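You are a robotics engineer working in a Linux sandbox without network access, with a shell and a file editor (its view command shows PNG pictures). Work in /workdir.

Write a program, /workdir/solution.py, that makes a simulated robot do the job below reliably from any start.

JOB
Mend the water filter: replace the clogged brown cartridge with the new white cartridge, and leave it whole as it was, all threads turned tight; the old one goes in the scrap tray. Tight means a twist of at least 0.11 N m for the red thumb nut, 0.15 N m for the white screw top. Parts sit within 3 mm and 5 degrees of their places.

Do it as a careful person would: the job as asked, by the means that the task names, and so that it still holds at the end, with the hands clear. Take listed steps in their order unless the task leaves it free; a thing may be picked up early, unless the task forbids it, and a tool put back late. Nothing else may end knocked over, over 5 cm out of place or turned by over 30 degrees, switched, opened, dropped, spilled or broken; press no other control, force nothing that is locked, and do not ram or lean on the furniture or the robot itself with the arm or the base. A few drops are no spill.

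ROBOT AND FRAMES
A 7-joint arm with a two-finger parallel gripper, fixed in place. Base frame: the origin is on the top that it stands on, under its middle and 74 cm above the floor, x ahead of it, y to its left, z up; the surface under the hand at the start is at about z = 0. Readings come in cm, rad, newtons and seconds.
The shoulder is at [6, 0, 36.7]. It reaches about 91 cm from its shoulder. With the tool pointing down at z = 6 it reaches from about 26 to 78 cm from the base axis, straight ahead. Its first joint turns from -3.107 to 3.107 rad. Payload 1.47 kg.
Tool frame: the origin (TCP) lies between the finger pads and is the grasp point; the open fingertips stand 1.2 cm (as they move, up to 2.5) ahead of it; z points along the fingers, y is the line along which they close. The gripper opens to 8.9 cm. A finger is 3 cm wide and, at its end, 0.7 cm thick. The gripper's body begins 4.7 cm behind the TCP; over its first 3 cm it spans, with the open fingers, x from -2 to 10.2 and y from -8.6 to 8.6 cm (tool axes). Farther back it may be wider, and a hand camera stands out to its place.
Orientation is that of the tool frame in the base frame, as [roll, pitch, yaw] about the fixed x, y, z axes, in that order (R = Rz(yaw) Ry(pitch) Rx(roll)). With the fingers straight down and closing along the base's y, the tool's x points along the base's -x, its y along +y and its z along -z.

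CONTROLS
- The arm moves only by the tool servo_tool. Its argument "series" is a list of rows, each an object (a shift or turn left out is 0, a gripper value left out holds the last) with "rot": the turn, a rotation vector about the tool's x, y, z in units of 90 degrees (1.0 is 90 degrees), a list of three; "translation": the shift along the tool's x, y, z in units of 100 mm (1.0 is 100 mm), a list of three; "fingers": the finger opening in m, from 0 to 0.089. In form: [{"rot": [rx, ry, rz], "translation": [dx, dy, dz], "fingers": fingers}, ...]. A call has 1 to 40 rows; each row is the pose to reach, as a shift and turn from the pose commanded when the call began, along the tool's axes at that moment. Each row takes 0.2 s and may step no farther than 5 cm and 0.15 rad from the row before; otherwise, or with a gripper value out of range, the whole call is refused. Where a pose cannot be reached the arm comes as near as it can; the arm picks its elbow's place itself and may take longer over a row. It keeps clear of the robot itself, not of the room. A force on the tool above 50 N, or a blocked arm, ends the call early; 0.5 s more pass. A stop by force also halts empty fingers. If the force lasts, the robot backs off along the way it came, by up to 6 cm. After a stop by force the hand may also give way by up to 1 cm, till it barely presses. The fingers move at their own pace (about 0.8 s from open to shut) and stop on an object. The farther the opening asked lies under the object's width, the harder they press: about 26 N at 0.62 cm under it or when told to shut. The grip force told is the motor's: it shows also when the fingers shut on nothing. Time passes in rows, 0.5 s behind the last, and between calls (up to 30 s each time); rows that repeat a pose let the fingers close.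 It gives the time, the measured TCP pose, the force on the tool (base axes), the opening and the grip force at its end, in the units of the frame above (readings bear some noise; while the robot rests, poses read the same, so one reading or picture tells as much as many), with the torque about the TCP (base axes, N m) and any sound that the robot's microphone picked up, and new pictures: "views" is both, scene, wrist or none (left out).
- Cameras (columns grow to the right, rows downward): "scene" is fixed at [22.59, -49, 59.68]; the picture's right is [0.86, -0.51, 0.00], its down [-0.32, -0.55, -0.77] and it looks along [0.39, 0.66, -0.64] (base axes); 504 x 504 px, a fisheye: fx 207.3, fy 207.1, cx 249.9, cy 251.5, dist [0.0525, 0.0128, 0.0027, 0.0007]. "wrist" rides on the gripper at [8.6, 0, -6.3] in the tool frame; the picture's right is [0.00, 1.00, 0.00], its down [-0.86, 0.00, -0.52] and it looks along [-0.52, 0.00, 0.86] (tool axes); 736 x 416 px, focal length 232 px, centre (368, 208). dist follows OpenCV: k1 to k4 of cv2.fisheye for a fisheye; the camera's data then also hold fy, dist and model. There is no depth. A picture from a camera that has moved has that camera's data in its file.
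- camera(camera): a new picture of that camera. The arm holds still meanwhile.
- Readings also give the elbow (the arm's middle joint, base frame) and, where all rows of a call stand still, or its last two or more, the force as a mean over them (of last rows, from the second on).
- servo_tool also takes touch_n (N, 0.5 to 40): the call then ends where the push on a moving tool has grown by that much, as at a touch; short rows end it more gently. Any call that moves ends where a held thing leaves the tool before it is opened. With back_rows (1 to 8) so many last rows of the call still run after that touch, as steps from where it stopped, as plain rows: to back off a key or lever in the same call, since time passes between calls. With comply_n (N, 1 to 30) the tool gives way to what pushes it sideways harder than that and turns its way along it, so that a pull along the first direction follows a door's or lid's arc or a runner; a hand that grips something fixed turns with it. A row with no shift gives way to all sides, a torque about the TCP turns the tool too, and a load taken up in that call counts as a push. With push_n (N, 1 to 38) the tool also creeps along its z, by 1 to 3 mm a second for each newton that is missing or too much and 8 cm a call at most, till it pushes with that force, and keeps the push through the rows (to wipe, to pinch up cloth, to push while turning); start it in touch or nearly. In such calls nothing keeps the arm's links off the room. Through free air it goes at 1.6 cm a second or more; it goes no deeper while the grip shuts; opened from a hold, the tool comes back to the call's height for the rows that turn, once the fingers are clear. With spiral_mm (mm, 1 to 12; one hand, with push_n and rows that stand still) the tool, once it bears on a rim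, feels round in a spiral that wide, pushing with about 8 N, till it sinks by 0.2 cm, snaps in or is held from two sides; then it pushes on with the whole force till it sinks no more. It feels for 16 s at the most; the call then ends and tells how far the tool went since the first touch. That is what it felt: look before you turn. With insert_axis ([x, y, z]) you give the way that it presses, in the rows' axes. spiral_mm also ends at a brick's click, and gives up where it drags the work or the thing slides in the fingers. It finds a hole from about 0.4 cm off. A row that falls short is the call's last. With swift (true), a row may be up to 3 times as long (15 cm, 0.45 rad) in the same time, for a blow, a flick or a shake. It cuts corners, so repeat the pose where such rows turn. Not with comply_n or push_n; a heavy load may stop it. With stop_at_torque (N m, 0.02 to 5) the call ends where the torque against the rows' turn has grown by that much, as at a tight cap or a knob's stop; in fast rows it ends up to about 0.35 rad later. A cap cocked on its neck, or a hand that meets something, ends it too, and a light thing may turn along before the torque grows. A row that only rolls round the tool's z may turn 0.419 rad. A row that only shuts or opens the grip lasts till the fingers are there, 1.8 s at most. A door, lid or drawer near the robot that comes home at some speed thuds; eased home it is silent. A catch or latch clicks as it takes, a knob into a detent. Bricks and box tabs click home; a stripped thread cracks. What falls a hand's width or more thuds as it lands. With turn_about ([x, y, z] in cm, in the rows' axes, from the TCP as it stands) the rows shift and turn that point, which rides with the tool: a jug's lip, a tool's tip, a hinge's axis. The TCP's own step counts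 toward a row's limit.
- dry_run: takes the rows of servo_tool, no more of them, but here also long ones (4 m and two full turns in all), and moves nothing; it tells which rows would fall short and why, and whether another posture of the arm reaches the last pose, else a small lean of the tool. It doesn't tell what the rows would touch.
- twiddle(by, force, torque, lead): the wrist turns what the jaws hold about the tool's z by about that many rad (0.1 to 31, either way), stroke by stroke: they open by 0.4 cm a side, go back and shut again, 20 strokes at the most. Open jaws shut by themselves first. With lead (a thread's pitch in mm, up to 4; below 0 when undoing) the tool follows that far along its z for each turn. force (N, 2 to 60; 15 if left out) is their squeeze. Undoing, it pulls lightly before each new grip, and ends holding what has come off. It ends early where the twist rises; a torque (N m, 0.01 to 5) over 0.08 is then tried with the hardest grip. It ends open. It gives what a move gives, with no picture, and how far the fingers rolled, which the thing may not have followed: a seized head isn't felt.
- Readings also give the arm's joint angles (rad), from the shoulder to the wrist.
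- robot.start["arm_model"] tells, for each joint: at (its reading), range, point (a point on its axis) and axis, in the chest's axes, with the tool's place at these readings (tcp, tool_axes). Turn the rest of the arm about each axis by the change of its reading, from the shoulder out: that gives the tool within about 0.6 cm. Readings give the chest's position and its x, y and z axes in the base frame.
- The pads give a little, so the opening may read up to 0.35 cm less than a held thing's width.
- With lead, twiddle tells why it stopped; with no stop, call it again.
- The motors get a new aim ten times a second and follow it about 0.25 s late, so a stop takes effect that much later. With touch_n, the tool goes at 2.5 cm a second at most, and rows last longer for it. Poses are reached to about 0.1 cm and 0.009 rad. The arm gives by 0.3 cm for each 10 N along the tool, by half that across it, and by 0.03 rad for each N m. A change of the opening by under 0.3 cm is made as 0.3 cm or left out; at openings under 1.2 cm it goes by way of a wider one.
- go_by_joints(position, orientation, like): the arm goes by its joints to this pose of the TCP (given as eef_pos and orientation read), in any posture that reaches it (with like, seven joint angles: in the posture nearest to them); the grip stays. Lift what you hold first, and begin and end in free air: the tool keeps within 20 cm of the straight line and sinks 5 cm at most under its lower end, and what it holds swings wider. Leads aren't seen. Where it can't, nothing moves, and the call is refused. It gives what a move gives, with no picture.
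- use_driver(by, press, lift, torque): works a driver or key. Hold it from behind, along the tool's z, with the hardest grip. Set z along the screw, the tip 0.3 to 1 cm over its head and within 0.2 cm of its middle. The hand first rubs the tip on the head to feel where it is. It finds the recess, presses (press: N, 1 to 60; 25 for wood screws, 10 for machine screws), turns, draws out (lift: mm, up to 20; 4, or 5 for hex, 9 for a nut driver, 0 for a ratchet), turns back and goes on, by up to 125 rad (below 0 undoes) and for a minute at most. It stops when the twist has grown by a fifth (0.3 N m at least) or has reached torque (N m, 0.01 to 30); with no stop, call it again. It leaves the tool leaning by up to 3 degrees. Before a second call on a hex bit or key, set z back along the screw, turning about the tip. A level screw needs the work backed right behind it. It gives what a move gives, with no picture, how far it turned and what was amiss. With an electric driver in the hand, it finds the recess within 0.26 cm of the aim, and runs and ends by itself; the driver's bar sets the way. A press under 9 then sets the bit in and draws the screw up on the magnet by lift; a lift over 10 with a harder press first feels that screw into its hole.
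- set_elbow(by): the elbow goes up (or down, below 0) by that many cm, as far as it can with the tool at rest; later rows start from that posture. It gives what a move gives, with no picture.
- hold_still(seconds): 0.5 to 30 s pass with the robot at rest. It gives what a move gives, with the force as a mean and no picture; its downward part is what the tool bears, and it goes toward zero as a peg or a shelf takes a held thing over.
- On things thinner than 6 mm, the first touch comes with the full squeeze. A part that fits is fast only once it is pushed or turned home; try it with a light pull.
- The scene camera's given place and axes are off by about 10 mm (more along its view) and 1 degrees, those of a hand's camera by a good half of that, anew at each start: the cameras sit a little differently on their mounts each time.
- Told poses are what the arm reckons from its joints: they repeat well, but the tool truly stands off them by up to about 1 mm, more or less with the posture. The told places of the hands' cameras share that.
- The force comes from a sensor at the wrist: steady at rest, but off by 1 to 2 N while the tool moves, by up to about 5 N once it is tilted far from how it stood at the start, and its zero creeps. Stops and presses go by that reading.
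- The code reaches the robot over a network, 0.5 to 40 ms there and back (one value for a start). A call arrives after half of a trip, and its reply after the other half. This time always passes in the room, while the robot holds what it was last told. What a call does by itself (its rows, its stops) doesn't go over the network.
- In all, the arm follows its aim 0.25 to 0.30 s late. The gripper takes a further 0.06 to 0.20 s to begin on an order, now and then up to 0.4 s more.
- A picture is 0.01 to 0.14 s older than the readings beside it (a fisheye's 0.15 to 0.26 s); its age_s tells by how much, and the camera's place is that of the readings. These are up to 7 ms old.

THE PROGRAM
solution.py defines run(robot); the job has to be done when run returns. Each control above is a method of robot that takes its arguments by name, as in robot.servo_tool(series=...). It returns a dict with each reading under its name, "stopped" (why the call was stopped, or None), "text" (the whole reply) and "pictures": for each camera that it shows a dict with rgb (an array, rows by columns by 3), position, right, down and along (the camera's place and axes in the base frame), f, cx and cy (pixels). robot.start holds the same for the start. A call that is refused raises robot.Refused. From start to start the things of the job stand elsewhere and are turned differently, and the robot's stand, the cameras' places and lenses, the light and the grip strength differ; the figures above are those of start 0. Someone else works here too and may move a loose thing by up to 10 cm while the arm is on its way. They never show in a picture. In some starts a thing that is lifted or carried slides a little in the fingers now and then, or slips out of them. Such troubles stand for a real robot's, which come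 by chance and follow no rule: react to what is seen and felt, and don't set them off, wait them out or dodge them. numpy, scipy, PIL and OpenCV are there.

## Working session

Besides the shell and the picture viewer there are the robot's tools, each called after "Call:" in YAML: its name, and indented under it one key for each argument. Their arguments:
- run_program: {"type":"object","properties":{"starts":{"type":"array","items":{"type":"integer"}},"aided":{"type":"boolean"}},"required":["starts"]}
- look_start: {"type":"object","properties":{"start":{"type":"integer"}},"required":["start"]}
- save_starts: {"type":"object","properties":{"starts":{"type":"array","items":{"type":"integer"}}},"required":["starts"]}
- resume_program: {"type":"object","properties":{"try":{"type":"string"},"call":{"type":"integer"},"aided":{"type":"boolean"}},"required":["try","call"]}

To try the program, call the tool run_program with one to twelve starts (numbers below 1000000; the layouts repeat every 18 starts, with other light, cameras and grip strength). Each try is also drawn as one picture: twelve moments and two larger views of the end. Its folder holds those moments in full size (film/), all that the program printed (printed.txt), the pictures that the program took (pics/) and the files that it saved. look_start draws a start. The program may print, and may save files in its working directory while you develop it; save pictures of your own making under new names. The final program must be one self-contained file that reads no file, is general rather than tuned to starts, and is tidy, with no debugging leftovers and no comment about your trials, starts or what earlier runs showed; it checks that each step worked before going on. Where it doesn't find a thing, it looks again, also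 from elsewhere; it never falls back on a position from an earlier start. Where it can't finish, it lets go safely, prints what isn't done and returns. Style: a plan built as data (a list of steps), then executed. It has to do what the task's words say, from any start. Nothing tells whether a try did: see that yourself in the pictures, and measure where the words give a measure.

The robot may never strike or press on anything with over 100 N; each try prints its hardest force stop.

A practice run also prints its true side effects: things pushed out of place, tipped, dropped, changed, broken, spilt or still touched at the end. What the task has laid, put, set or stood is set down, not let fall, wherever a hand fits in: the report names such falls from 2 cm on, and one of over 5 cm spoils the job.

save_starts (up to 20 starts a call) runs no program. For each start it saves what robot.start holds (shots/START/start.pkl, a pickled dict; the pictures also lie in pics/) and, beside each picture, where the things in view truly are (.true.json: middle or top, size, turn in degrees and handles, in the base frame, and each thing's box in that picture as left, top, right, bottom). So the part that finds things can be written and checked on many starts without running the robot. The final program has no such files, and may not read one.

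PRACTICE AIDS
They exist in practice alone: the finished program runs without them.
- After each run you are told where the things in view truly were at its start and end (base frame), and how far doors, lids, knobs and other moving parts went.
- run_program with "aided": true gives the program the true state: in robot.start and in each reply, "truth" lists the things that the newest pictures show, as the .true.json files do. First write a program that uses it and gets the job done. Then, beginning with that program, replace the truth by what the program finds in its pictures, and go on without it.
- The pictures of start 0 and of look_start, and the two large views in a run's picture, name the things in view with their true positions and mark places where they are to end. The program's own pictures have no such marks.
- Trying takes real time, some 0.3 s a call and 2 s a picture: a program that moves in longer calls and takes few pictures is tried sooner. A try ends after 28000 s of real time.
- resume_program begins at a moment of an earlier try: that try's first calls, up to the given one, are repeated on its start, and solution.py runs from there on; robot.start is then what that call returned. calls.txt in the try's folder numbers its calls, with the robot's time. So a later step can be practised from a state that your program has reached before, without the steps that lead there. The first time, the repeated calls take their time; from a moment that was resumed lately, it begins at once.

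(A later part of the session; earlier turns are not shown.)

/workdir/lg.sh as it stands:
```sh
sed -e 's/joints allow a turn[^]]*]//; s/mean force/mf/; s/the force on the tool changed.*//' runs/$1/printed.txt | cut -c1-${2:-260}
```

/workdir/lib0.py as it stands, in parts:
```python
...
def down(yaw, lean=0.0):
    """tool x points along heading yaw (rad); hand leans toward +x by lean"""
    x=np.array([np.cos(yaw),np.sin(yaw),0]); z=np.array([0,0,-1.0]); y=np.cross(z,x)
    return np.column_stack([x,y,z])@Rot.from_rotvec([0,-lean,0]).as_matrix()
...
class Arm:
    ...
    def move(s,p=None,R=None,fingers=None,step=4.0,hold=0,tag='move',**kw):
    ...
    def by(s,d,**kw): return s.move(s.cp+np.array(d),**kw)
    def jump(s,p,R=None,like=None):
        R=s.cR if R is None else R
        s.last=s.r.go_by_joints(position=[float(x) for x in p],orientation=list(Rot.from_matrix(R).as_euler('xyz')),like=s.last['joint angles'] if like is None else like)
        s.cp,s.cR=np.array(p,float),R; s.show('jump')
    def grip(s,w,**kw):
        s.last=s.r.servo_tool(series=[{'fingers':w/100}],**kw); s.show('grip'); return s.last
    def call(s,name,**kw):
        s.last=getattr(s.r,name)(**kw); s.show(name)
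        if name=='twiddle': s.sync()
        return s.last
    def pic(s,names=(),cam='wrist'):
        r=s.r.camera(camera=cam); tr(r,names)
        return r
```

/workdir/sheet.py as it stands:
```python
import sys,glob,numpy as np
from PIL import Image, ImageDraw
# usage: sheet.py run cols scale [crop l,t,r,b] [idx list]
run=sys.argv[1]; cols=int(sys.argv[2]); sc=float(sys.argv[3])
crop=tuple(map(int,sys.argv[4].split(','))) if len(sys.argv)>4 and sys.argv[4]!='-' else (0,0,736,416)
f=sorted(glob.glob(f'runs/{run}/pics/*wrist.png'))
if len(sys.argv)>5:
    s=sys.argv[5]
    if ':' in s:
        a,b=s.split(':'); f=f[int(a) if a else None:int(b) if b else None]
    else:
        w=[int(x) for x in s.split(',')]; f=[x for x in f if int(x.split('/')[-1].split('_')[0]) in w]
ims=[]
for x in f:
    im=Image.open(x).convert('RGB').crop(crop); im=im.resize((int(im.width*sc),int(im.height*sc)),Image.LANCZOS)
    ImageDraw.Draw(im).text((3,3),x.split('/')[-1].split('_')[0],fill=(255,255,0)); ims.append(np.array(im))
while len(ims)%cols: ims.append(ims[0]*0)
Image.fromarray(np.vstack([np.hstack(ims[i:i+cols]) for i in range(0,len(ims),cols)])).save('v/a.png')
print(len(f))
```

Call:
resume_program:
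  try: "008_start0"
  call: 220
  aided: true

```text
start 0: the program ran to its end; ended at 767 s after 52 calls; force stops 0; side effects: none; picture: runs/009_start0/film.png
truly, at the start (base frame, cm): water filter base middle [25.7, -40.6, 8.3], turned -84.0 degrees; new white cartridge middle [22.5, -14.0, 2.8], turned -95.0 degrees; blue spacer middle [25.7, -40.6, 6.7], turned -84.0 degrees; carbon block middle [25.7, -40.6, 8.8], turned -84.0 degrees; pressure plate middle [25.7, -40.6, 10.8], turned -84.0 degrees; filter cover middle [25.7, -40.6, 8.9], turned -84.0 degrees; red thumb nut middle [25.7, -40.6, 12.3], turned -84.0 degrees; white screw top middle [25.7, -40.6, 16.4], turned -84.0 degrees; clogged brown cartridge middle [25.7, -40.6, 4.2], turned -84.0 degrees; filter scrap top [25.1, -65.1, 0.4], turned -119.0 degrees; scrap tray middle [25.1, -65.1, 1.5], turned -119.0 degrees; cartridge board middle [23.4, -14.8, 0.4], turned -90.0 degrees
truly, at the end (base frame, cm): water filter base middle [25.7, -40.6, 8.3], turned -84.0 degrees; new white cartridge middle [25.6, -40.6, 4.2], turned 125.0 degrees; carbon block middle [13.0, -52.0, 1.5], turned -94.0 degrees; pressure plate middle [-2.0, -37.9, 0.6], turned -84.0 degrees; filter cover middle [-2.1, -52.4, 6.7], turned -80.0 degrees; clogged brown cartridge middle [25.2, -65.1, 2.4], turned -82.0 degrees; filter scrap top [25.1, -65.1, 0.4], turned -119.0 degrees; water filter leaflet middle [49.3, -31.3, 13.3], turned -101.0 degrees; scrap tray middle [25.1, -65.1, 1.5], turned -119.0 degrees; cartridge board middle [23.4, -14.8, 0.4], turned -90.0 degrees
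0.03] [-0.001  0.003  0.003] F [0.8, -0.1, 0.4] T [-0.01, 0.15, 0.01] w 4.95 17.6 q [-0.993, 0.119, -0.363, 2.391, 1.063, 0.806, 0.955] joints allow a turn about the tool's z of: [2.094, -4.014]
   TRUE water filter base [25.7, -40.6, 8.3] -84.0 0 [0.0, 16.6]
   TRUE new white cartridge [25.6, -40.4, 17.7] 125.0 1 [15.6, 19.7]
move t 752.7 p [25.47, -40.47, 21.79] err [ 0.02 -0.01  0.09] [-0.001  0.003  0.003] F [0.9, 0.0, 0.2] T [-0.02, 0.15, 0.0] w 4.95 17.0 q [-0.99, 0.075, -0.37, 2.393, 1.016, 0.819, 1.005] joints allow a turn about the tool's z of: [1.92, -4.014]
move t 753.6 p [25.48, -40.63, 21.78] err [ 0.03 -0.03  0.08] [-0.003  0.003  0.001] F [0.5, 0.2, 0.2] T [-0.04, 0.1, -0.01] w 4.95 17.6 q [-0.99, 0.082, -0.37, 2.386, 1.018, 0.82, 1.005] joints allow a turn about the tool's z of: [1.92, -4.014]
ENTER t 756.4 p [25.47, -40.65, 20.25] err [ 0.02 -0.05  0.05] [-0.001  0.003  0.003] F [0.6, -0.3, 0.4] T [0.02, 0.13, 0.04] w 4.95 17.6 q [-0.991, 0.122, -0.367, 2.384, 1.063, 0.81, 0.956] joints allow a turn about the tool's z of: [2.094, -4.014]
SLIDE t 762.2 p [25.46, -40.65, 7.36] err [ 0.01 -0.05  0.06] [-0.003  0.003  0.001] F [0.8, -0.1, 0.1] T [-0.01, 0.14, 0.01] w 4.95 17.8 q [-1.045, 0.51, -0.286, 2.29, 1.44, 0.775, 0.56] joints allow a turn about the tool's z of: [2.443, -3.665]
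   TRUE water filter base [25.7, -40.6, 8.3] -84.0 0 [0.0, 16.6]
   TRUE new white cartridge [25.7, -40.6, 4.8] 125.0 1 [2.7, 6.8]
SEAT t 764.2 p [25.43, -40.64, 6.78] err [-0.02 -0.04  0.48] [-0.001  0.003  0.003] F [0.6, 0.0, 0.8] T [-0.03, 0.13, 0.0] w 4.95 17.8 q [-1.049, 0.527, -0.284, 2.285, 1.454, 0.775, 0.546] joints allow a turn about the tool's z of: [2.443, -3.491] stopped in row 7: the force on the tool changed by as much as was asked; the commanded pose now lies on the row's line, as far along as the tool got
grip t 765.3 p [25.43, -40.64, 6.78] err [-0.02 -0.04  0.  ] [-0.001  0.003  0.003] F [0.7, 0.1, 0.6] T [-0.03, 0.13, 0.0] w 8.0 0.0 q [-1.049, 0.527, -0.284, 2.285, 1.454, 0.775, 0.546] mean force: [0.73, 0.08, 0.39] joints allow a turn about the tool's z of: [2.443, -3.491]
   TRUE water filter base [25.7, -40.6, 8.3] -84.0 0 [0.0, 16.6]
   TRUE new white cartridge [25.6, -40.6, 4.2] 125.0 0 [2.2, 6.2]
move t 767.0 p [25.44, -40.58, 26.04] err [-0.01  0.02  0.04] [-0.003  0.003  0.001] F [0.8, 0.0, 0.5] T [-0.02, 0.14, 0.0] w 8.0 0.0 q [-0.956, -0.026, -0.41, 2.377, 0.894, 0.862, 1.143] joints allow a turn about the tool's z of: [1.92, -4.189]
```

```bash
cd /workdir; ./lg.sh 009_start0 150 | grep -E "PROBE|TRUE" ; python3 sheet.py 009_start0 4 0.62 - -16:-4
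```

```text
   TRUE new white cartridge [22.5, -14.0, 2.8] -95.0 0 [0.8, 4.8]
   TRUE new white cartridge [22.5, -14.0, 10.3] -94.0 0 [8.3, 12.3]
   TRUE new white cartridge [20.0, -27.0, 2.0] -94.0 0 [0.0, 4.0]
   TRUE new white cartridge [20.0, -27.0, 2.0] -94.0 0 [0.0, 4.0]
   TRUE new white cartridge [25.7, -40.6, 19.1] 125.0 1 [17.1, 21.2]
PROBE 0.35 t 738.1 p [25.47, -40.36, 21.1] err [ 0.02 -0.11  0.9 ] [-0.004  0.003  0.002] F [1.0, -1.3, -0.1] T [-0.08, 0.12, 0.0] w 4.95 17.2 q [-0.9
   TRUE water filter base [25.7, -40.6, 8.3] -84.0 0 [0.0, 16.6]
   TRUE new white cartridge [25.7, -40.3, 18.5] 125.0 1 [16.5, 20.6]
PROBE 0.28 t 742.7 p [25.5, -40.35, 20.27] err [ 0.05 -0.03  0.07] [-0.001  0.003  0.003] F [0.8, 0.0, 0.3] T [-0.02, 0.15, 0.0] w 4.95 17.6 q [-0.998
   TRUE water filter base [25.7, -40.6, 8.3] -84.0 0 [0.0, 16.6]
   TRUE new white cartridge [25.7, -40.3, 17.7] 125.0 1 [15.6, 19.7]
PROBE 0.21 t 747.3 p [25.48, -40.43, 20.22] err [ 0.03 -0.04  0.02] [-0.001  0.003  0.003] F [0.6, 0.1, 0.2] T [-0.03, 0.12, 0.0] w 4.95 17.8 q [-0.99
   TRUE water filter base [25.7, -40.6, 8.3] -84.0 0 [0.0, 16.6]
   TRUE new white cartridge [25.7, -40.4, 17.7] 125.0 1 [15.6, 19.7]
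PROBE 0.14 t 751.9 p [25.45, -40.49, 20.23] err [ 0.   -0.03  0.03] [-0.001  0.003  0.003] F [0.8, -0.1, 0.4] T [-0.01, 0.15, 0.01] w 4.95 17.6 q [-0.
   TRUE water filter base [25.7, -40.6, 8.3] -84.0 0 [0.0, 16.6]
   TRUE new white cartridge [25.6, -40.4, 17.7] 125.0 1 [15.6, 19.7]
   TRUE water filter base [25.7, -40.6, 8.3] -84.0 0 [0.0, 16.6]
   TRUE new white cartridge [25.7, -40.6, 4.8] 125.0 1 [2.7, 6.8]
   TRUE water filter base [25.7, -40.6, 8.3] -84.0 0 [0.0, 16.6]
   TRUE new white cartridge [25.6, -40.6, 4.2] 125.0 0 [2.2, 6.2]
10
```

View /workdir/v/a.png

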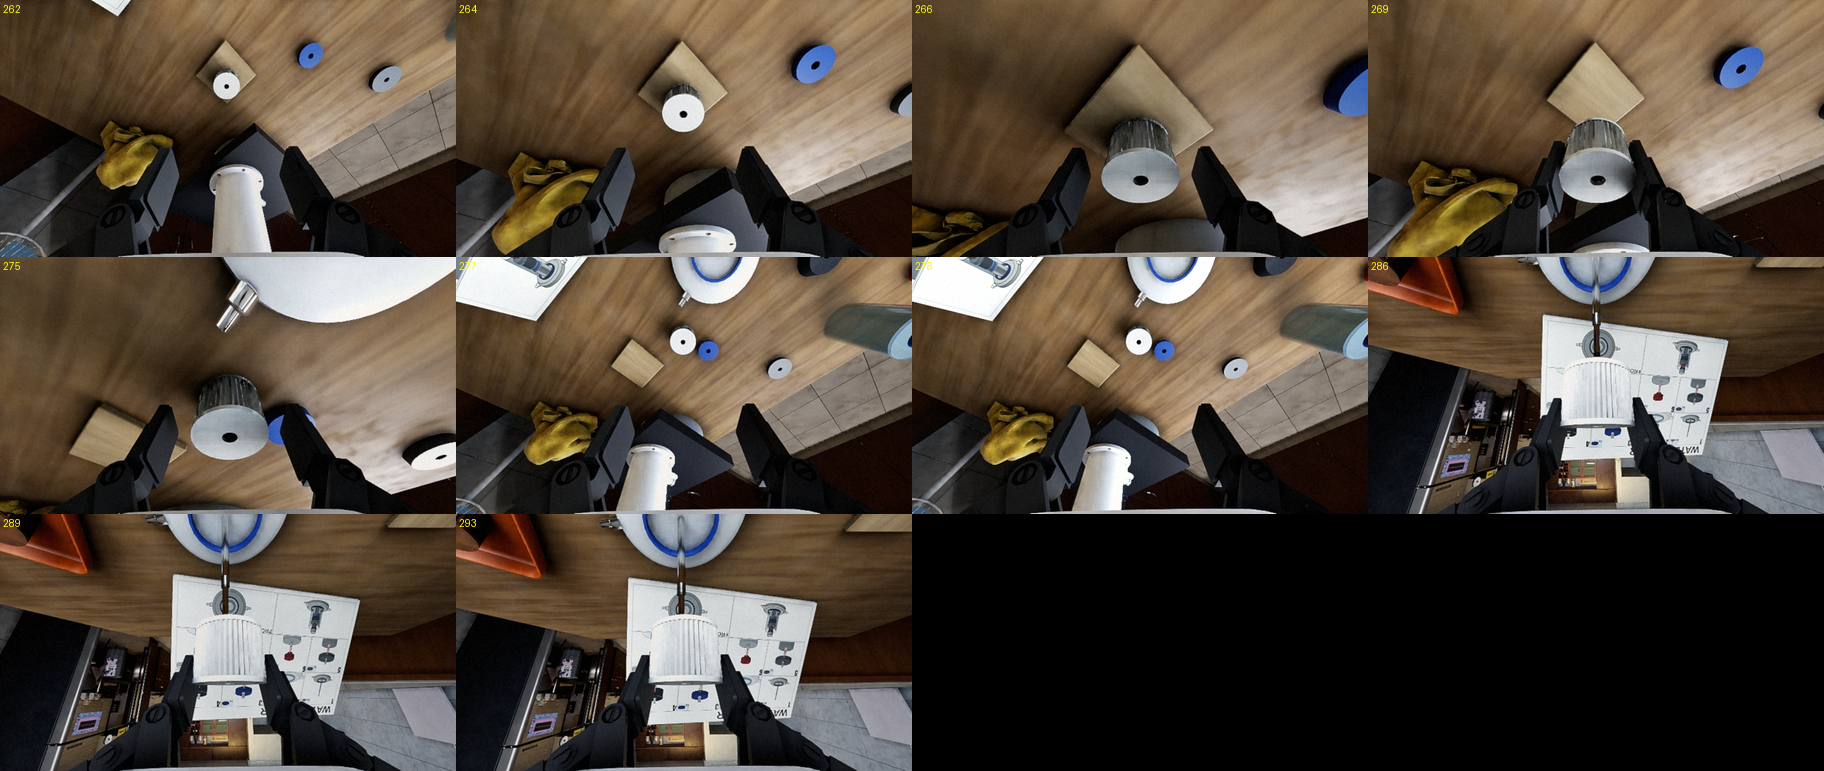

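```bash
cd /workdir; cat > e8.py <<'EOF'
def run(robot):
    a=Arm(robot)
    c=np.array([25.7,-40.6])
    def at(P,z,h=0,s=0): return [P[0]+s*np.cos(h),P[1]+s*np.sin(h),z]
    def chk():
        assert 'out of reach' not in a.last['text']
    def thread(name,P,h,zg,d,seat,L=np.radians(38),s=.25,probe=(),hr=np.pi,release=True,up=26,entry=17.1):
        R=down(h,L); Rr=down(hr,L)
        a.move(at(P,up),down(h,L),fingers=min(0.089,(d+2.5)/100)); chk(); a.jump(at(P,up,h,s),R)
        a.move(at(P,zg+3,h,s),R); chk();a.pic([name])
        a.move(at(P,zg,h,s),R,touch_n=4,step=1); chk(); a.grip(d-0.4)
        a.move(at(P,max(up,entry+zg),h,s),R); a.move(at(c,entry+1+zg,hr,s),Rr); chk(); a.jump(at(c,entry+zg,hr,s),Rr); a.pic([name])
        for dx in probe:
            a.move(np.array(at(c,entry+zg,hr,s))+[0,dx,0],Rr,hold=1)
            a.by([0,0,-1.5],touch_n=2,step=0.15,tag=f'PROBE {dx}'); a.pic([name,'base'])
            a.move([a.cp[0],a.cp[1],entry+zg])
        a.move(at(c,entry+zg,hr,s),Rr,hold=1)
        a.by([0,0,-1.5],touch_n=2,step=0.15,tag='ENTER')
        if not a.last['stopped']:
            a.move(at(c,seat+zg+0.5,hr,s),Rr,touch_n=3,step=0.5,tag='SLIDE'); a.pic([name,'base'])
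        if not release: return
        a.move(at(c,seat+zg-0.5,hr,s),Rr,touch_n=3,step=0.15,tag='SEAT'); a.grip(min(8.9,d+2)); a.pic([name,'base'])
        a.move(at(c,26,hr,s),Rr)
    thread('spacer',[14,-28.9],np.pi+0.3,2.88,4.4,6.2,probe=(0.28,0.2))
    thread('carbon',[13,-52],np.pi/2+0.4,3.2,5,7.3,probe=(0.28,0.2))
    a.move(at(c,26),down(-2.3))
    thread('plate',[-2,-37.9],-np.pi/2,2.42,5.4,10.3,0,0,(0.28,0.2),-np.pi/2)
    thread('nut',[-1.9,-64],-np.pi/2,2.8,3.0,11.4,0,0,(0.28,0.2,0.12),-np.pi/2,False)
    for i in range(8):
        r=a.call('twiddle',by=6.28,force=15,lead=1.25,torque=0.16)
        a.pic(['nut','base'])
        if r['stopped']: break
EOF
cat lib0.py e8.py > solution.py; tail -1 runs/009_start0/calls.txt
```

```text
272 767.0 s servo_tool
```

Call:
resume_program:
  try: "009_start0"
  call: 272
  aided: true

```text
start 0: the program ran to its end; ended at 1116 s after 121 calls; force stops 0; side effects: none; picture: runs/010_start0/film.png
truly, at the start (base frame, cm): water filter base middle [25.7, -40.6, 8.3], turned -84.0 degrees; new white cartridge middle [22.5, -14.0, 2.8], turned -95.0 degrees; blue spacer middle [25.7, -40.6, 6.7], turned -84.0 degrees; carbon block middle [25.7, -40.6, 8.8], turned -84.0 degrees; pressure plate middle [25.7, -40.6, 10.8], turned -84.0 degrees; filter cover middle [25.7, -40.6, 8.9], turned -84.0 degrees; red thumb nut middle [25.7, -40.6, 12.3], turned -84.0 degrees; white screw top middle [25.7, -40.6, 16.4], turned -84.0 degrees; clogged brown cartridge middle [25.7, -40.6, 4.2], turned -84.0 degrees; filter scrap top [25.1, -65.1, 0.4], turned -119.0 degrees; scrap tray middle [25.1, -65.1, 1.5], turned -119.0 degrees; cartridge board middle [23.4, -14.8, 0.4], turned -90.0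 degrees
truly, at the end (base frame, cm): water filter base middle [25.7, -40.5, 8.3], turned -84.0 degrees; new white cartridge middle [25.7, -40.6, 4.2], turned 125.0 degrees; blue spacer middle [25.7, -40.6, 6.7], turned -80.0 degrees; carbon block middle [25.7, -40.6, 8.8], turned -28.0 degrees; pressure plate middle [25.7, -40.6, 10.8], turned -85.0 degrees; filter cover middle [-2.1, -52.4, 6.7], turned -80.0 degrees; red thumb nut middle [25.7, -40.5, 12.3], turned 176.0 degrees; clogged brown cartridge middle [25.2, -65.1, 2.4], turned -82.0 degrees; filter scrap top [25.1, -65.1, 0.4], turned -119.0 degrees; water filter leaflet middle [49.3, -31.3, 13.3], turned -101.0 degrees; scrap tray middle [25.1, -65.1, 1.5], turned -119.0 degrees; cartridge board middle [23.4, -14.8, 0.4], turned -90.0 degrees
: 4
   TRUE water filter base [25.7, -40.6, 8.3] -84.0 0 [0.0, 16.6]
   TRUE red thumb nut [25.7, -40.6, 13.0] -167.0 0 [12.0, 13.9]
twiddle t 989.0 p [25.71, -40.61, 14.93] err [-0.01 -0.03 -0.15] [ 0.003 -0.002  0.005] F [0.4, 0.2, 0.9] T [-0.04, 0.07, -0.01] w 4.4 0.3 q [-0.538, 0.295, -0.579, 2.299, 0.304, 0.621, 0.23] mean force: [0.59, 0.24, 0.82] fingers rolled: 6.283 strokes: 4
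   TRUE water filter base [25.7, -40.6, 8.3] -84.0 0 [0.0, 16.6]
   TRUE red thumb nut [25.7, -40.6, 12.8] -166.0 0 [11.9, 13.8]
twiddle t 1017.6 p [25.71, -40.62, 14.86] err [ 0.   -0.01 -0.07] [ 0.008 -0.005  0.002] F [0.9, 0.2, 0.9] T [-0.04, 0.13, -0.01] w 4.45 0.0 q [-0.548, 0.3, -0.572, 2.292, 0.316, 0.63, 0.216] mean force: [0.8, 0.28, 1.13] fingers rolled: 6.283 strokes: 4
   TRUE water filter base [25.7, -40.6, 8.3] -84.0 0 [0.0, 16.6]
   TRUE red thumb nut [25.7, -40.6, 12.7] -165.0 0 [11.8, 13.7]
twiddle t 1046.6 p [25.7, -40.61, 14.67] err [-0.01  0.01 -0.19] [ 0.007 -0.    -0.   ] F [0.7, 0.1, 1.2] T [-0.03, 0.11, 0.0] w 4.45 0.1 q [-0.555, 0.309, -0.567, 2.286, 0.325, 0.635, 0.208] mean force: [0.83, 0.17, 1.25] fingers rolled: 6.283 strokes: 4
   TRUE water filter base [25.7, -40.6, 8.3] -84.0 0 [0.0, 16.6]
   TRUE red thumb nut [25.7, -40.6, 12.6] -166.0 0 [11.6, 13.5]
twiddle t 1075.0 p [25.72, -40.6, 14.54] err [ 0.02  0.01 -0.13] [0.004 0.002 0.005] F [0.4, 0.3, 0.8] T [-0.05, 0.06, -0.01] w 4.45 0.0 q [-0.559, 0.312, -0.562, 2.283, 0.325, 0.639, 0.202] mean force: [0.48, 0.25, 0.83] fingers rolled: 6.283 strokes: 4
   TRUE water filter base [25.7, -40.5, 8.3] -84.0 0 [0.0, 16.6]
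   TRUE red thumb nut [25.7, -40.5, 12.5] -165.0 0 [11.5, 13.4]
twiddle t 1103.5 p [25.77, -40.62, 14.34] err [ 0.05 -0.02 -0.2 ] [ 0.007  0.01  -0.003] F [0.6, 0.0, 0.7] T [-0.01, 0.09, 0.0] w 4.4 0.1 q [-0.56, 0.325, -0.559, 2.272, 0.319, 0.649, 0.215] mean force: [0.59, -0.19, 0.53] fingers rolled: 6.283 strokes: 4
   TRUE water filter base [25.7, -40.5, 8.3] -84.0 0 [0.0, 16.6]
   TRUE red thumb nut [25.7, -40.5, 12.3] -166.0 0 [11.4, 13.3]
twiddle t 1115.8 p [25.72, -40.62, 14.35] err [-0.05  0.    0.01] [-0.     0.004 -0.294] F [0.7, 0.1, 0.8] T [-0.02, 0.1, 0.0] w 4.4 0.0 q [-0.517, 0.333, -0.606, 2.274, 0.358, 0.651, 0.476] mean force: [0.72, 0.16, 0.74] fingers rolled: 0.122 strokes: 2 stopped: the twist at the wrist rose to the torque asked for
   TRUE water filter base [25.7, -40.5, 8.3] -84.0 0 [0.0, 16.6]
   TRUE red thumb nut [25.7, -40.5, 12.3] 176.0 0 [11.4, 13.3]
```

```bash
cd /workdir; ./lg.sh 010_start0 400 | grep -E "PROBE|TRUE|ENTER|SLIDE|SEAT|twiddle" | grep -v "base" | sed -e 's/q \[[^]]*\]//; s/ t [0-9.]* / /' | cut -c1-200 | head -62; cat > e9.py <<'EOF'
def run(robot):
    a=Arm(robot)
    c=np.array([25.7,-40.55])
    def at(P,z,h=0,s=0): return [P[0]+s*np.cos(h),P[1]+s*np.sin(h),z]
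    def chk():
        assert 'out of reach' not in a.last['text']
    def check(d,lim):
        a.grip(d-0.7); t0=a.call('hold_still',seconds=0.5)
        for k in range(14):
            a.move(R=a.cR@Rot.from_rotvec([0,0,0.02]).as_matrix(),hold=2,tag='TURN')
            if abs(a.last['ft_torque'][2]-t0['ft_torque'][2])>lim: break
        a.pic(['nut','top','base']); a.grip(d+2)
    check(3.0,0.3)
    def thread(name,P,h,zg,d,seat,L=np.radians(38),s=.25,probe=(),hr=np.pi,release=True,up=26,entry=17.1):
        R=down(h,L); Rr=down(hr,L)
        a.move(at(a.cp,up)); a.move(at(P,up),down(h,L),fingers=min(0.089,(d+2.5)/100)); chk(); a.jump(at(P,up,h,s),R)
        a.move(at(P,zg+3,h,s),R); chk();a.pic([name])
        a.move(at(P,zg,h,s),R,touch_n=4,step=1); chk(); a.grip(d-0.4)
        a.move(at(P,max(up,entry+zg),h,s),R); a.move(at(c,entry+1+zg,hr,s),Rr); chk(); a.jump(at(c,entry+zg,hr,s),Rr); a.pic([name])
        for dx in probe:
            a.move(np.array(at(c,entry+zg,hr,s))+[0,dx,0],Rr,hold=1)
            a.by([0,0,-1.5],touch_n=2,step=0.15,tag=f'PROBE {dx}'); a.pic([name,'base'])
            a.move([a.cp[0],a.cp[1],entry+zg])
        a.move(at(c,entry+zg,hr,s),Rr,hold=1)
        a.by([0,0,-1.5],touch_n=2,step=0.15,tag='ENTER')
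        if not a.last['stopped']:
            a.move(at(c,seat+zg+0.5,hr,s),Rr,touch_n=3,step=0.5,tag='SLIDE'); a.pic([name,'base'])
        if not release: return
        a.move(at(c,seat+zg-0.5,hr,s),Rr,touch_n=3,step=0.15,tag='SEAT'); a.grip(min(8.9,d+2)); a.pic([name,'base'])
        a.move(at(c,26,hr,s),Rr)
    thread('cover',[-2.1,-52.4],-np.pi/2,11.0,7.2,2.2,0,0,(),-np.pi/2)
    thread('top',[8,-62.1],-np.pi/2,2.62,3.6,15.5,0,0,(0.4,0.3,0.22,0.15),-np.pi/2,False)
    for i in range(8):
        r=a.call('twiddle',by=6.28,force=15,lead=1.0,torque=0.22)
        a.pic(['top','base'])
        if r['stopped']: break
    check(3.6,0.5)
EOF
cat lib0.py e9.py > solution.py; tail -1 runs/010_start0/calls.txt
```

```text
   TRUE blue spacer [14.0, -28.9, 0.6] -63.0 0 [0.0, 1.1]
   TRUE blue spacer [25.6, -40.6, 17.7] -80.0 0 [17.1, 18.2]
PROBE 0.28 p [25.47, -40.39, 18.5] err [ 0.02 -0.07  0.02] [0.    0.    0.001] F [1.0, -0.1, 0.3] T [-0.02, 0.16, 0.01] w 4.33 17.5  
   TRUE blue spacer [25.7, -40.3, 16.2] -80.0 0 [15.6, 16.7]
PROBE 0.2 p [25.4, -40.45, 18.54] err [-0.05 -0.05  0.06] [0.    0.    0.001] F [0.8, 0.3, 0.2] T [-0.05, 0.13, -0.02] w 4.33 17.7  
   TRUE blue spacer [25.6, -40.4, 16.2] -80.0 0 [15.7, 16.8]
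ENTER p [25.49, -40.63, 18.5] err [ 0.04 -0.03  0.02] [0.001 0.    0.002] F [1.0, 0.2, 0.4] T [-0.04, 0.17, -0.01] w 4.33 17.4  
SLIDE p [25.43, -40.6, 9.54] err [-0.02  0.   -0.04] [0.001 0.    0.002] F [0.9, 0.2, 0.4] T [-0.04, 0.16, -0.01] w 4.33 17.6  
   TRUE blue spacer [25.7, -40.6, 7.2] -80.0 0 [6.7, 7.8]
SEAT p [25.44, -40.68, 9.05] err [-0.01 -0.08  0.47] [0.    0.    0.002] F [0.7, 0.4, 0.8] T [-0.06, 0.13, -0.03] w 4.33 17.6   stopped in row 6: 
   TRUE blue spacer [25.7, -40.6, 6.8] -80.0 0 [6.2, 7.3]
   TRUE carbon block [13.0, -52.0, 1.5] -94.0 0 [0.0, 3.0]
   TRUE carbon block [25.7, -40.6, 18.5] -28.0 0 [17.0, 20.0]
PROBE 0.28 p [25.5, -40.36, 18.8] err [ 0.05 -0.04  0.  ] [-0.003 -0.004 -0.002] F [0.7, 0.0, 0.3] T [-0.02, 0.16, 0.0] w 5.0 17.2  
   TRUE carbon block [25.7, -40.3, 17.0] -28.0 0 [15.5, 18.5]
PROBE 0.2 p [25.48, -40.43, 18.8] err [ 0.03 -0.03  0.  ] [-0.003 -0.004 -0.002] F [0.6, 0.3, 0.2] T [-0.05, 0.13, -0.02] w 5.0 17.4  
   TRUE carbon block [25.7, -40.4, 17.0] -28.0 0 [15.5, 18.5]
ENTER p [25.45, -40.66, 18.81] err [ 0.   -0.06  0.01] [-0.003 -0.004 -0.002] F [1.0, 0.3, 0.1] T [-0.05, 0.16, -0.02] w 5.0 17.4  
SLIDE p [25.43, -40.6, 11.03] err [-0.02  0.    0.03] [-0.003 -0.004 -0.002] F [1.1, 0.1, 0.2] T [-0.03, 0.19, -0.01] w 5.0 18.1  
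   TRUE carbon block [25.7, -40.6, 9.3] -28.0 0 [7.8, 10.8]
SEAT p [25.45, -40.67, 10.56] err [ 0.   -0.07  0.56] [-0.003 -0.004 -0.002] F [1.1, 0.3, 0.9] T [-0.05, 0.18, -0.02] w 5.0 17.7   stopped in row 5: 
   TRUE carbon block [25.7, -40.6, 8.8] -28.0 0 [7.3, 10.3]
   TRUE pressure plate [-2.0, -37.9, 0.6] -84.0 0 [0.0, 1.1]
   TRUE pressure plate [25.6, -40.7, 17.7] -83.0 0 [17.1, 18.2]
PROBE 0.28 p [25.69, -40.34, 17.97] err [-0.01 -0.02 -0.05] [ 0.001 -0.002 -0.002] F [0.7, 0.3, 0.3] T [-0.05, 0.11, 0.0] w 5.35 17.6  
   TRUE pressure plate [25.6, -40.4, 16.1] -83.0 0 [15.6, 16.7]
PROBE 0.2 p [25.71, -40.39, 18.01] err [ 0.01  0.01 -0.01] [ 0.001 -0.002 -0.002] F [1.0, 0.2, 0.5] T [-0.03, 0.15, 0.0] w 5.35 17.2  
   TRUE pressure plate [25.6, -40.5, 16.2] -83.0 0 [15.6, 16.7]
ENTER p [25.66, -40.64, 18.01] err [-0.04 -0.04 -0.01] [ 0.001 -0.002 -0.002] F [1.2, 0.5, 0.8] T [-0.08, 0.17, 0.0] w 5.35 17.1  
SLIDE p [25.63, -40.61, 13.63] err [-0.07 -0.01  0.41] [ 0.001 -0.002 -0.002] F [0.8, 0.6, 1.4] T [-0.05, 0.12, 0.0] w 5.35 17.1   stopped in row 10: 
   TRUE pressure plate [25.6, -40.7, 11.8] -83.0 1 [11.2, 12.4]
SEAT p [25.64, -40.61, 13.63] err [-0.06 -0.01  1.41] [ 0.001 -0.002 -0.002] F [0.9, 0.5, 0.9] T [-0.07, 0.12, 0.0] w 5.35 17.5   stopped in row 2: 
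   TRUE pressure plate [25.7, -40.6, 10.8] -85.0 0 [10.3, 11.4]
   TRUE red thumb nut [-1.9, -64.0, 1.0] -166.0 0 [0.0, 1.9]
   TRUE red thumb nut [25.6, -40.6, 18.0] -166.0 0 [17.1, 19.0]
PROBE 0.28 p [25.72, -40.34, 18.43] err [ 0.02 -0.02  0.03] [-0.    -0.004 -0.001] F [0.8, -0.1, 1.0] T [-0.03, 0.12, 0.0] w 2.88 17.5  
   TRUE red thumb nut [25.6, -40.4, 16.6] -166.0 0 [15.6, 17.5]
PROBE 0.2 p [25.72, -40.41, 18.36] err [ 0.02 -0.01 -0.04] [-0.    -0.004 -0.001] F [0.7, 0.2, 0.4] T [-0.04, 0.1, 0.0] w 2.88 17.6  
   TRUE red thumb nut [25.7, -40.5, 16.5] -166.0 0 [15.6, 17.5]
PROBE 0.12 p [25.69, -40.48, 18.44] err [-0.01  0.    0.04] [-0.    -0.004 -0.001] F [0.7, 0.3, 0.8] T [-0.05, 0.11, 0.0] w 2.88 17.0  
   TRUE red thumb nut [25.6, -40.5, 16.6] -166.0 0 [15.6, 17.5]
ENTER p [25.75, -40.61, 18.41] err [ 0.05 -0.01  0.01] [-0.    -0.004 -0.001] F [0.8, 0.5, 0.7] T [-0.07, 0.13, 0.0] w 2.88 17.2  
SLIDE p [25.72, -40.54, 15.12] err [0.02 0.06 0.42] [ 0.002 -0.004 -0.001] F [1.6, 2.2, 0.3] T [-0.01, 0.09, 0.0] w 2.88 17.8   stopped in row 8: 
   TRUE red thumb nut [25.6, -40.6, 13.3] -166.0 0 [12.3, 14.2]
twiddle p [25.71, -40.62, 15.25] err [ 0.01 -0.02  0.13] [ 0.005 -0.008 -0.003] F [0.5, -0.1, 0.9] T [0.01, 0.07, -0.01] w 4.33 0.0  mf: [0.46, 0.02, 0.86] fingers rolled: 6.283 strokes: 4
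   TRUE red thumb nut [25.7, -40.6, 13.1] -168.0 0 [12.1, 14.0]
twiddle p [25.72, -40.58, 15.08] err [ 0.01  0.04 -0.17] [ 0.005 -0.001 -0.007] F [0.5, 0.3, 0.9] T [-0.06, 0.07, -0.01] w 4.45 0.1  mf: [0.53, 0.34, 0.84] fingers rolled: 6.283 strokes: 4
   TRUE red thumb nut [25.7, -40.6, 13.0] -167.0 0 [12.0, 13.9]
twiddle p [25.71, -40.61, 14.93] err [-0.01 -0.03 -0.15] [ 0.003 -0.002  0.005] F [0.4, 0.2, 0.9] T [-0.04, 0.07, -0.01] w 4.4 0.3  mf: [0.59, 0.24, 0.82] fingers rolled: 6.283 strokes: 4
   TRUE red thumb nut [25.7, -40.6, 12.8] -166.0 0 [11.9, 13.8]
twiddle p [25.71, -40.62, 14.86] err [ 0.   -0.01 -0.07] [ 0.008 -0.005  0.002] F [0.9, 0.2, 0.9] T [-0.04, 0.13, -0.01] w 4.45 0.0  mf: [0.8, 0.28, 1.13] fingers rolled: 6.283 strokes: 4
   TRUE red thumb nut [25.7, -40.6, 12.7] -165.0 0 [11.8, 13.7]
twiddle p [25.7, -40.61, 14.67] err [-0.01  0.01 -0.19] [ 0.007 -0.    -0.   ] F [0.7, 0.1, 1.2] T [-0.03, 0.11, 0.0] w 4.45 0.1  mf: [0.83, 0.17, 1.25] fingers rolled: 6.283 strokes: 4
   TRUE red thumb nut [25.7, -40.6, 12.6] -166.0 0 [11.6, 13.5]
twiddle p [25.72, -40.6, 14.54] err [ 0.02  0.01 -0.13] [0.004 0.002 0.005] F [0.4, 0.3, 0.8] T [-0.05, 0.06, -0.01] w 4.45 0.0  mf: [0.48, 0.25, 0.83] fingers rolled: 6.283 strokes: 4
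   TRUE red thumb nut [25.7, -40.5, 12.5] -165.0 0 [11.5, 13.4]
twiddle p [25.77, -40.62, 14.34] err [ 0.05 -0.02 -0.2 ] [ 0.007  0.01  -0.003] F [0.6, 0.0, 0.7] T [-0.01, 0.09, 0.0] w 4.4 0.1  mf: [0.59, -0.19, 0.53] fingers rolled: 6.283 strokes: 4
   TRUE red thumb nut [25.7, -40.5, 12.3] -166.0 0 [11.4, 13.3]
twiddle p [25.72, -40.62, 14.35] err [-0.05  0.    0.01] [-0.     0.004 -0.294] F [0.7, 0.1, 0.8] T [-0.02, 0.1, 0.0] w 4.4 0.0  mf: [0.72, 0.16, 0.74] fingers rolled: 0.122 strokes: 2 stopped: the tw
   TRUE red thumb nut [25.7, -40.5, 12.3] 176.0 0 [11.4, 13.3]
393 1115.8 s camera
```

Call:
resume_program:
  try: "010_start0"
  call: 393
  aided: true

```text
start 0: the program ran to its end; ended at 1358 s after 94 calls; force stops 0; side effects: none; picture: runs/011_start0/film.png
truly, at the start (base frame, cm): water filter base middle [25.7, -40.6, 8.3], turned -84.0 degrees; new white cartridge middle [22.5, -14.0, 2.8], turned -95.0 degrees; blue spacer middle [25.7, -40.6, 6.7], turned -84.0 degrees; carbon block middle [25.7, -40.6, 8.8], turned -84.0 degrees; pressure plate middle [25.7, -40.6, 10.8], turned -84.0 degrees; filter cover middle [25.7, -40.6, 8.9], turned -84.0 degrees; red thumb nut middle [25.7, -40.6, 12.3], turned -84.0 degrees; white screw top middle [25.7, -40.6, 16.4], turned -84.0 degrees; clogged brown cartridge middle [25.7, -40.6, 4.2], turned -84.0 degrees; filter scrap top [25.1, -65.1, 0.4], turned -119.0 degrees; scrap tray middle [25.1, -65.1, 1.5], turned -119.0 degrees; cartridge board middle [23.4, -14.8, 0.4], turned -90.0 degrees
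truly, at the end (base frame, cm): water filter base middle [25.6, -40.4, 8.3], turned -83.0 degrees; new white cartridge middle [25.6, -40.5, 4.2], turned 126.0 degrees; carbon block middle [25.6, -40.5, 8.8], turned -27.0 degrees; pressure plate middle [25.6, -40.5, 10.8], turned -84.0 degrees; filter cover middle [25.5, -40.4, 8.9], turned -79.0 degrees; red thumb nut middle [25.6, -40.4, 12.3], turned 166.0 degrees; white screw top middle [25.6, -40.4, 16.4], turned 4.0 degrees; clogged brown cartridge middle [25.2, -65.1, 2.4], turned -82.0 degrees; filter scrap top [25.1, -65.1, 0.4], turned -119.0 degrees; water filter leaflet middle [49.3, -31.3, 13.3], turned -101.0 degrees; scrap tray middle [25.1, -65.1, 1.5], turned -119.0 degrees; cartridge board middle [23.4, -14.8, 0.4], turned -90.0 degrees
7, 0.599] mean force: [0.33, 1.18, 0.98] joints allow a turn about the tool's z of: [2.967, -3.84]
TURN t 1349.9 p [25.68, -40.43, 18.75] err [-0.02  0.06  0.  ] [-0.001 -0.004  0.012] F [0.5, 0.9, 0.9] T [-0.14, 0.0, 0.35] w 3.55 21.6 q [-0.412, 0.204, -0.707, 2.288, 0.19, 0.714, 0.623] mean force: [0.76, 1.05, 1.0] joints allow a turn about the tool's z of: [2.967, -3.84]
TURN t 1351.1 p [25.69, -40.43, 18.75] err [-0.01  0.06  0.  ] [ 0.004 -0.003  0.007] F [2.1, 2.9, 1.2] T [-0.1, 0.03, 0.31] w 3.55 21.3 q [-0.41, 0.208, -0.71, 2.285, 0.194, 0.721, 0.644] mean force: [1.67, 2.29, 1.46] joints allow a turn about the tool's z of: [2.967, -3.84]
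TURN t 1352.3 p [25.69, -40.44, 18.75] err [-0.01  0.05  0.  ] [-0.004  0.     0.008] F [1.0, 0.3, 0.8] T [-0.11, 0.07, 0.36] w 3.55 21.3 q [-0.401, 0.204, -0.716, 2.29, 0.185, 0.712, 0.672] mean force: [1.0, 0.88, 0.97] joints allow a turn about the tool's z of: [2.967, -3.84]
TURN t 1353.4 p [25.69, -40.42, 18.75] err [-0.01  0.07  0.  ] [-0.002 -0.001  0.011] F [0.5, 1.3, 1.1] T [-0.14, 0.0, 0.24] w 3.55 22.2 q [-0.4, 0.204, -0.717, 2.29, 0.187, 0.712, 0.688] mean force: [0.6, 0.97, 1.14] joints allow a turn about the tool's z of: [2.967, -3.84]
TURN t 1354.6 p [25.68, -40.46, 18.75] err [-0.02  0.03  0.  ] [-0.    -0.003  0.006] F [0.8, 0.5, 1.0] T [-0.11, 0.05, 0.27] w 3.6 22.4 q [-0.4, 0.206, -0.719, 2.288, 0.192, 0.714, 0.705] mean force: [1.05, 1.53, 0.99] joints allow a turn about the tool's z of: [2.967, -3.84]
TURN t 1355.8 p [25.7, -40.45, 18.76] err [0.   0.04 0.01] [0.003 0.001 0.007] F [0.9, 0.7, 0.9] T [-0.21, -0.16, 0.19] w 3.6 21.9 q [-0.398, 0.211, -0.721, 2.283, 0.192, 0.723, 0.726] mean force: [0.73, 0.82, 1.13] joints allow a turn about the tool's z of: [2.967, -3.84]
TURN t 1357.0 p [25.7, -40.44, 18.76] err [0.   0.05 0.01] [0.003 0.001 0.006] F [0.8, 0.9, 0.7] T [-0.12, 0.1, 0.2] w 3.6 22.4 q [-0.394, 0.211, -0.724, 2.283, 0.195, 0.723, 0.745] mean force: [0.64, 0.79, 0.88] joints allow a turn about the tool's z of: [2.793, -3.84]
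   TRUE water filter base [25.6, -40.4, 8.3] -83.0 0 [0.0, 16.6]
   TRUE red thumb nut [25.6, -40.4, 12.3] 166.0 0 [11.4, 13.3]
   TRUE white screw top [25.6, -40.4, 16.4] 4.0 0 [15.5, 17.3]
grip t 1358.2 p [25.7, -40.44, 18.75] err [0.   0.05 0.  ] [ 0.003  0.001 -0.004] F [0.8, 1.0, 0.7] T [-0.16, 0.12, -0.01] w 5.6 0.1 q [-0.394, 0.211, -0.724, 2.283, 0.195, 0.723, 0.754] mean force: [0.69, 0.82, 0.82] joints allow a turn about the tool's z of: [2.793, -3.84]
```

```bash
cd /workdir; ./lg.sh 011_start0 400 | grep -E "PROBE|TRUE|ENTER|SLIDE|SEAT|twiddle|TURN|hold_still" | grep -v "TRUE water"| sed -e 's/q \[[^]]*\]//; s/ t [0-9.]* / /; s/mf: \[[^]]*\]//' | awk '/^TURN/{match($0,/T \[[^]]*\]/); printf "%s ", substr($0,RSTART,RLENGTH); next} {print}' | cut -c1-420
```

```text
hold_still p [25.71, -40.62, 14.35] err [0. 0. 0.] [-0.     0.    -0.002] F [0.7, -0.2, 0.6] T [0.06, -0.08, 0.15] w 2.92 25.3  
T [-0.09, -0.15, 0.28] T [0.03, -0.06, 0.2] T [0.11, 0.15, 0.26] T [-0.09, 0.2, 0.29] T [-0.03, 0.24, 0.35] T [-0.1, 0.2, 0.13] T [-0.22, 0.03, 0.2] T [0.16, 0.22, 0.32] T [0.07, 0.05, 0.29] T [-0.1, -0.05, 0.28] T [-0.07, 0.04, 0.39] T [-0.27, -0.09, 0.33] T [-0.35, -0.14, 0.32] T [-0.06, -0.04, 0.39]    TRUE red thumb nut [25.7, -40.5, 12.3] 165.0 0 [11.4, 13.3]
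   TRUE filter cover [-2.1, -52.4, 6.7] -80.0 0 [0.0, 13.3]
   TRUE filter cover [25.6, -40.6, 23.8] -80.0 0 [17.1, 30.4]
ENTER p [25.72, -40.55, 26.62] err [0.02 0.   0.02] [-0.     0.     0.002] F [0.6, 0.3, -0.5] T [-0.05, 0.09, 0.0] w 7.08 17.9  
SLIDE p [25.65, -40.57, 13.75] err [-0.05 -0.02  0.05] [-0.     0.     0.002] F [0.7, 0.3, -0.5] T [-0.05, 0.1, -0.01] w 7.08 17.8  
   TRUE filter cover [25.6, -40.6, 9.4] -80.0 0 [2.7, 16.1]
SEAT p [25.7, -40.59, 13.22] err [ 0.   -0.04  0.52] [-0.002  0.     0.002] F [0.8, 0.2, 0.6] T [-0.11, 0.1, 0.01] w 7.08 18.0   stopped in row 6: 
   TRUE filter cover [25.6, -40.6, 8.9] -80.0 0 [2.2, 15.5]
   TRUE white screw top [8.0, -62.1, 0.9] -166.0 0 [0.0, 1.8]
   TRUE white screw top [25.7, -40.6, 18.0] -166.0 0 [17.1, 18.9]
PROBE 0.4 p [25.69, -40.16, 19.25] err [-0.01 -0.01  1.03] [-0.002 -0.001  0.002] F [0.4, 0.3, 1.2] T [-0.05, 0.05, -0.01] w 3.48 18.1   stopped in row 6: 
   TRUE white screw top [25.6, -40.2, 17.5] -166.0 0 [16.6, 18.4]
PROBE 0.3 p [25.7, -40.24, 19.25] err [0.   0.01 1.03] [-0.002  0.001  0.004] F [0.6, 0.2, 1.3] T [-0.03, 0.08, -0.01] w 3.48 17.8   stopped in row 5: 
   TRUE white screw top [25.6, -40.3, 17.5] -166.0 0 [16.6, 18.4]
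PROBE 0.22 p [25.69, -40.32, 19.23] err [-0.01  0.01  1.01] [-0.002 -0.001  0.004] F [0.5, 0.1, 1.0] T [-0.04, 0.09, -0.01] w 3.48 17.8   stopped in row 5: 
   TRUE white screw top [25.6, -40.3, 17.5] -166.0 0 [16.6, 18.4]
PROBE 0.15 p [25.73, -40.51, 18.52] err [ 0.03 -0.11  0.3 ] [-0.002  0.     0.002] F [0.8, -1.1, 0.4] T [-0.1, 0.05, -0.03] w 3.48 18.2   stopped in row 10: 
   TRUE white screw top [25.7, -40.5, 16.8] -166.0 0 [15.9, 17.7]
ENTER p [25.7, -40.61, 19.26] err [ 0.   -0.06  1.04] [-0.002  0.001  0.004] F [0.7, 0.0, 1.3] T [-0.02, 0.1, 0.0] w 3.48 17.5   stopped in row 5: 
twiddle p [25.71, -40.55, 19.12] err [ 0.01  0.   -0.14] [ 0.     0.004 -0.   ] F [0.6, 0.2, 1.2] T [-0.04, 0.09, -0.01] w 5.2 0.1   fingers rolled: 6.283 strokes: 4
   TRUE white screw top [25.6, -40.5, 16.8] -167.0 0 [15.9, 17.7]
twiddle p [25.71, -40.51, 19.0] err [ 0.    0.04 -0.12] [-0.005  0.009  0.005] F [0.3, 0.2, 1.2] T [-0.03, 0.05, -0.01] w 5.2 0.1   fingers rolled: 6.283 strokes: 4
   TRUE white screw top [25.6, -40.5, 16.7] -166.0 0 [15.8, 17.6]
twiddle p [25.72, -40.46, 18.96] err [ 0.01  0.05 -0.04] [ 0.005  0.001 -0.003] F [0.4, 0.3, 1.2] T [-0.06, 0.05, -0.02] w 5.2 0.0   fingers rolled: 6.283 strokes: 4
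   TRUE white screw top [25.6, -40.5, 16.6] -166.0 0 [15.7, 17.5]
twiddle p [25.73, -40.44, 18.81] err [ 0.01  0.02 -0.15] [ 0.002 -0.001 -0.   ] F [0.6, 0.7, 0.9] T [-0.11, 0.09, -0.01] w 5.2 0.1   fingers rolled: 6.283 strokes: 4
   TRUE white screw top [25.6, -40.4, 16.5] -166.0 0 [15.6, 17.4]
twiddle p [25.7, -40.49, 18.75] err [-0.03 -0.05 -0.06] [ 0.     0.003 -0.159] F [0.7, 1.2, 0.7] T [-0.19, 0.11, -0.01] w 5.25 0.1   fingers rolled: 3.019 strokes: 4 stopped: the twist at the wrist rose to the torque asked for
   TRUE white screw top [25.6, -40.4, 16.4] 4.0 0 [15.5, 17.3]
hold_still p [25.68, -40.49, 18.75] err [-0.02  0.    0.  ] [-0.    -0.002 -0.001] F [0.5, 1.1, 0.9] T [-0.15, -0.23, 0.1] w 3.52 20.0  
T [-0.16, 0.0, 0.35] T [-0.11, 0.13, 0.36] T [-0.1, 0.11, 0.5] T [-0.13, 0.06, 0.34] T [-0.17, 0.0, 0.37] T [-0.18, -0.04, 0.4] T [-0.19, -0.05, 0.39] T [-0.14, 0.0, 0.35] T [-0.1, 0.03, 0.31] T [-0.11, 0.07, 0.36] T [-0.14, 0.0, 0.24] T [-0.11, 0.05, 0.27] T [-0.21, -0.16, 0.19] T [-0.12, 0.1, 0.2]    TRUE red thumb nut [25.6, -40.4, 12.3] 166.0 0 [11.4, 13.3]
   TRUE white screw top [25.6, -40.4, 16.4] 4.0 0 [15.5, 17.3]
```

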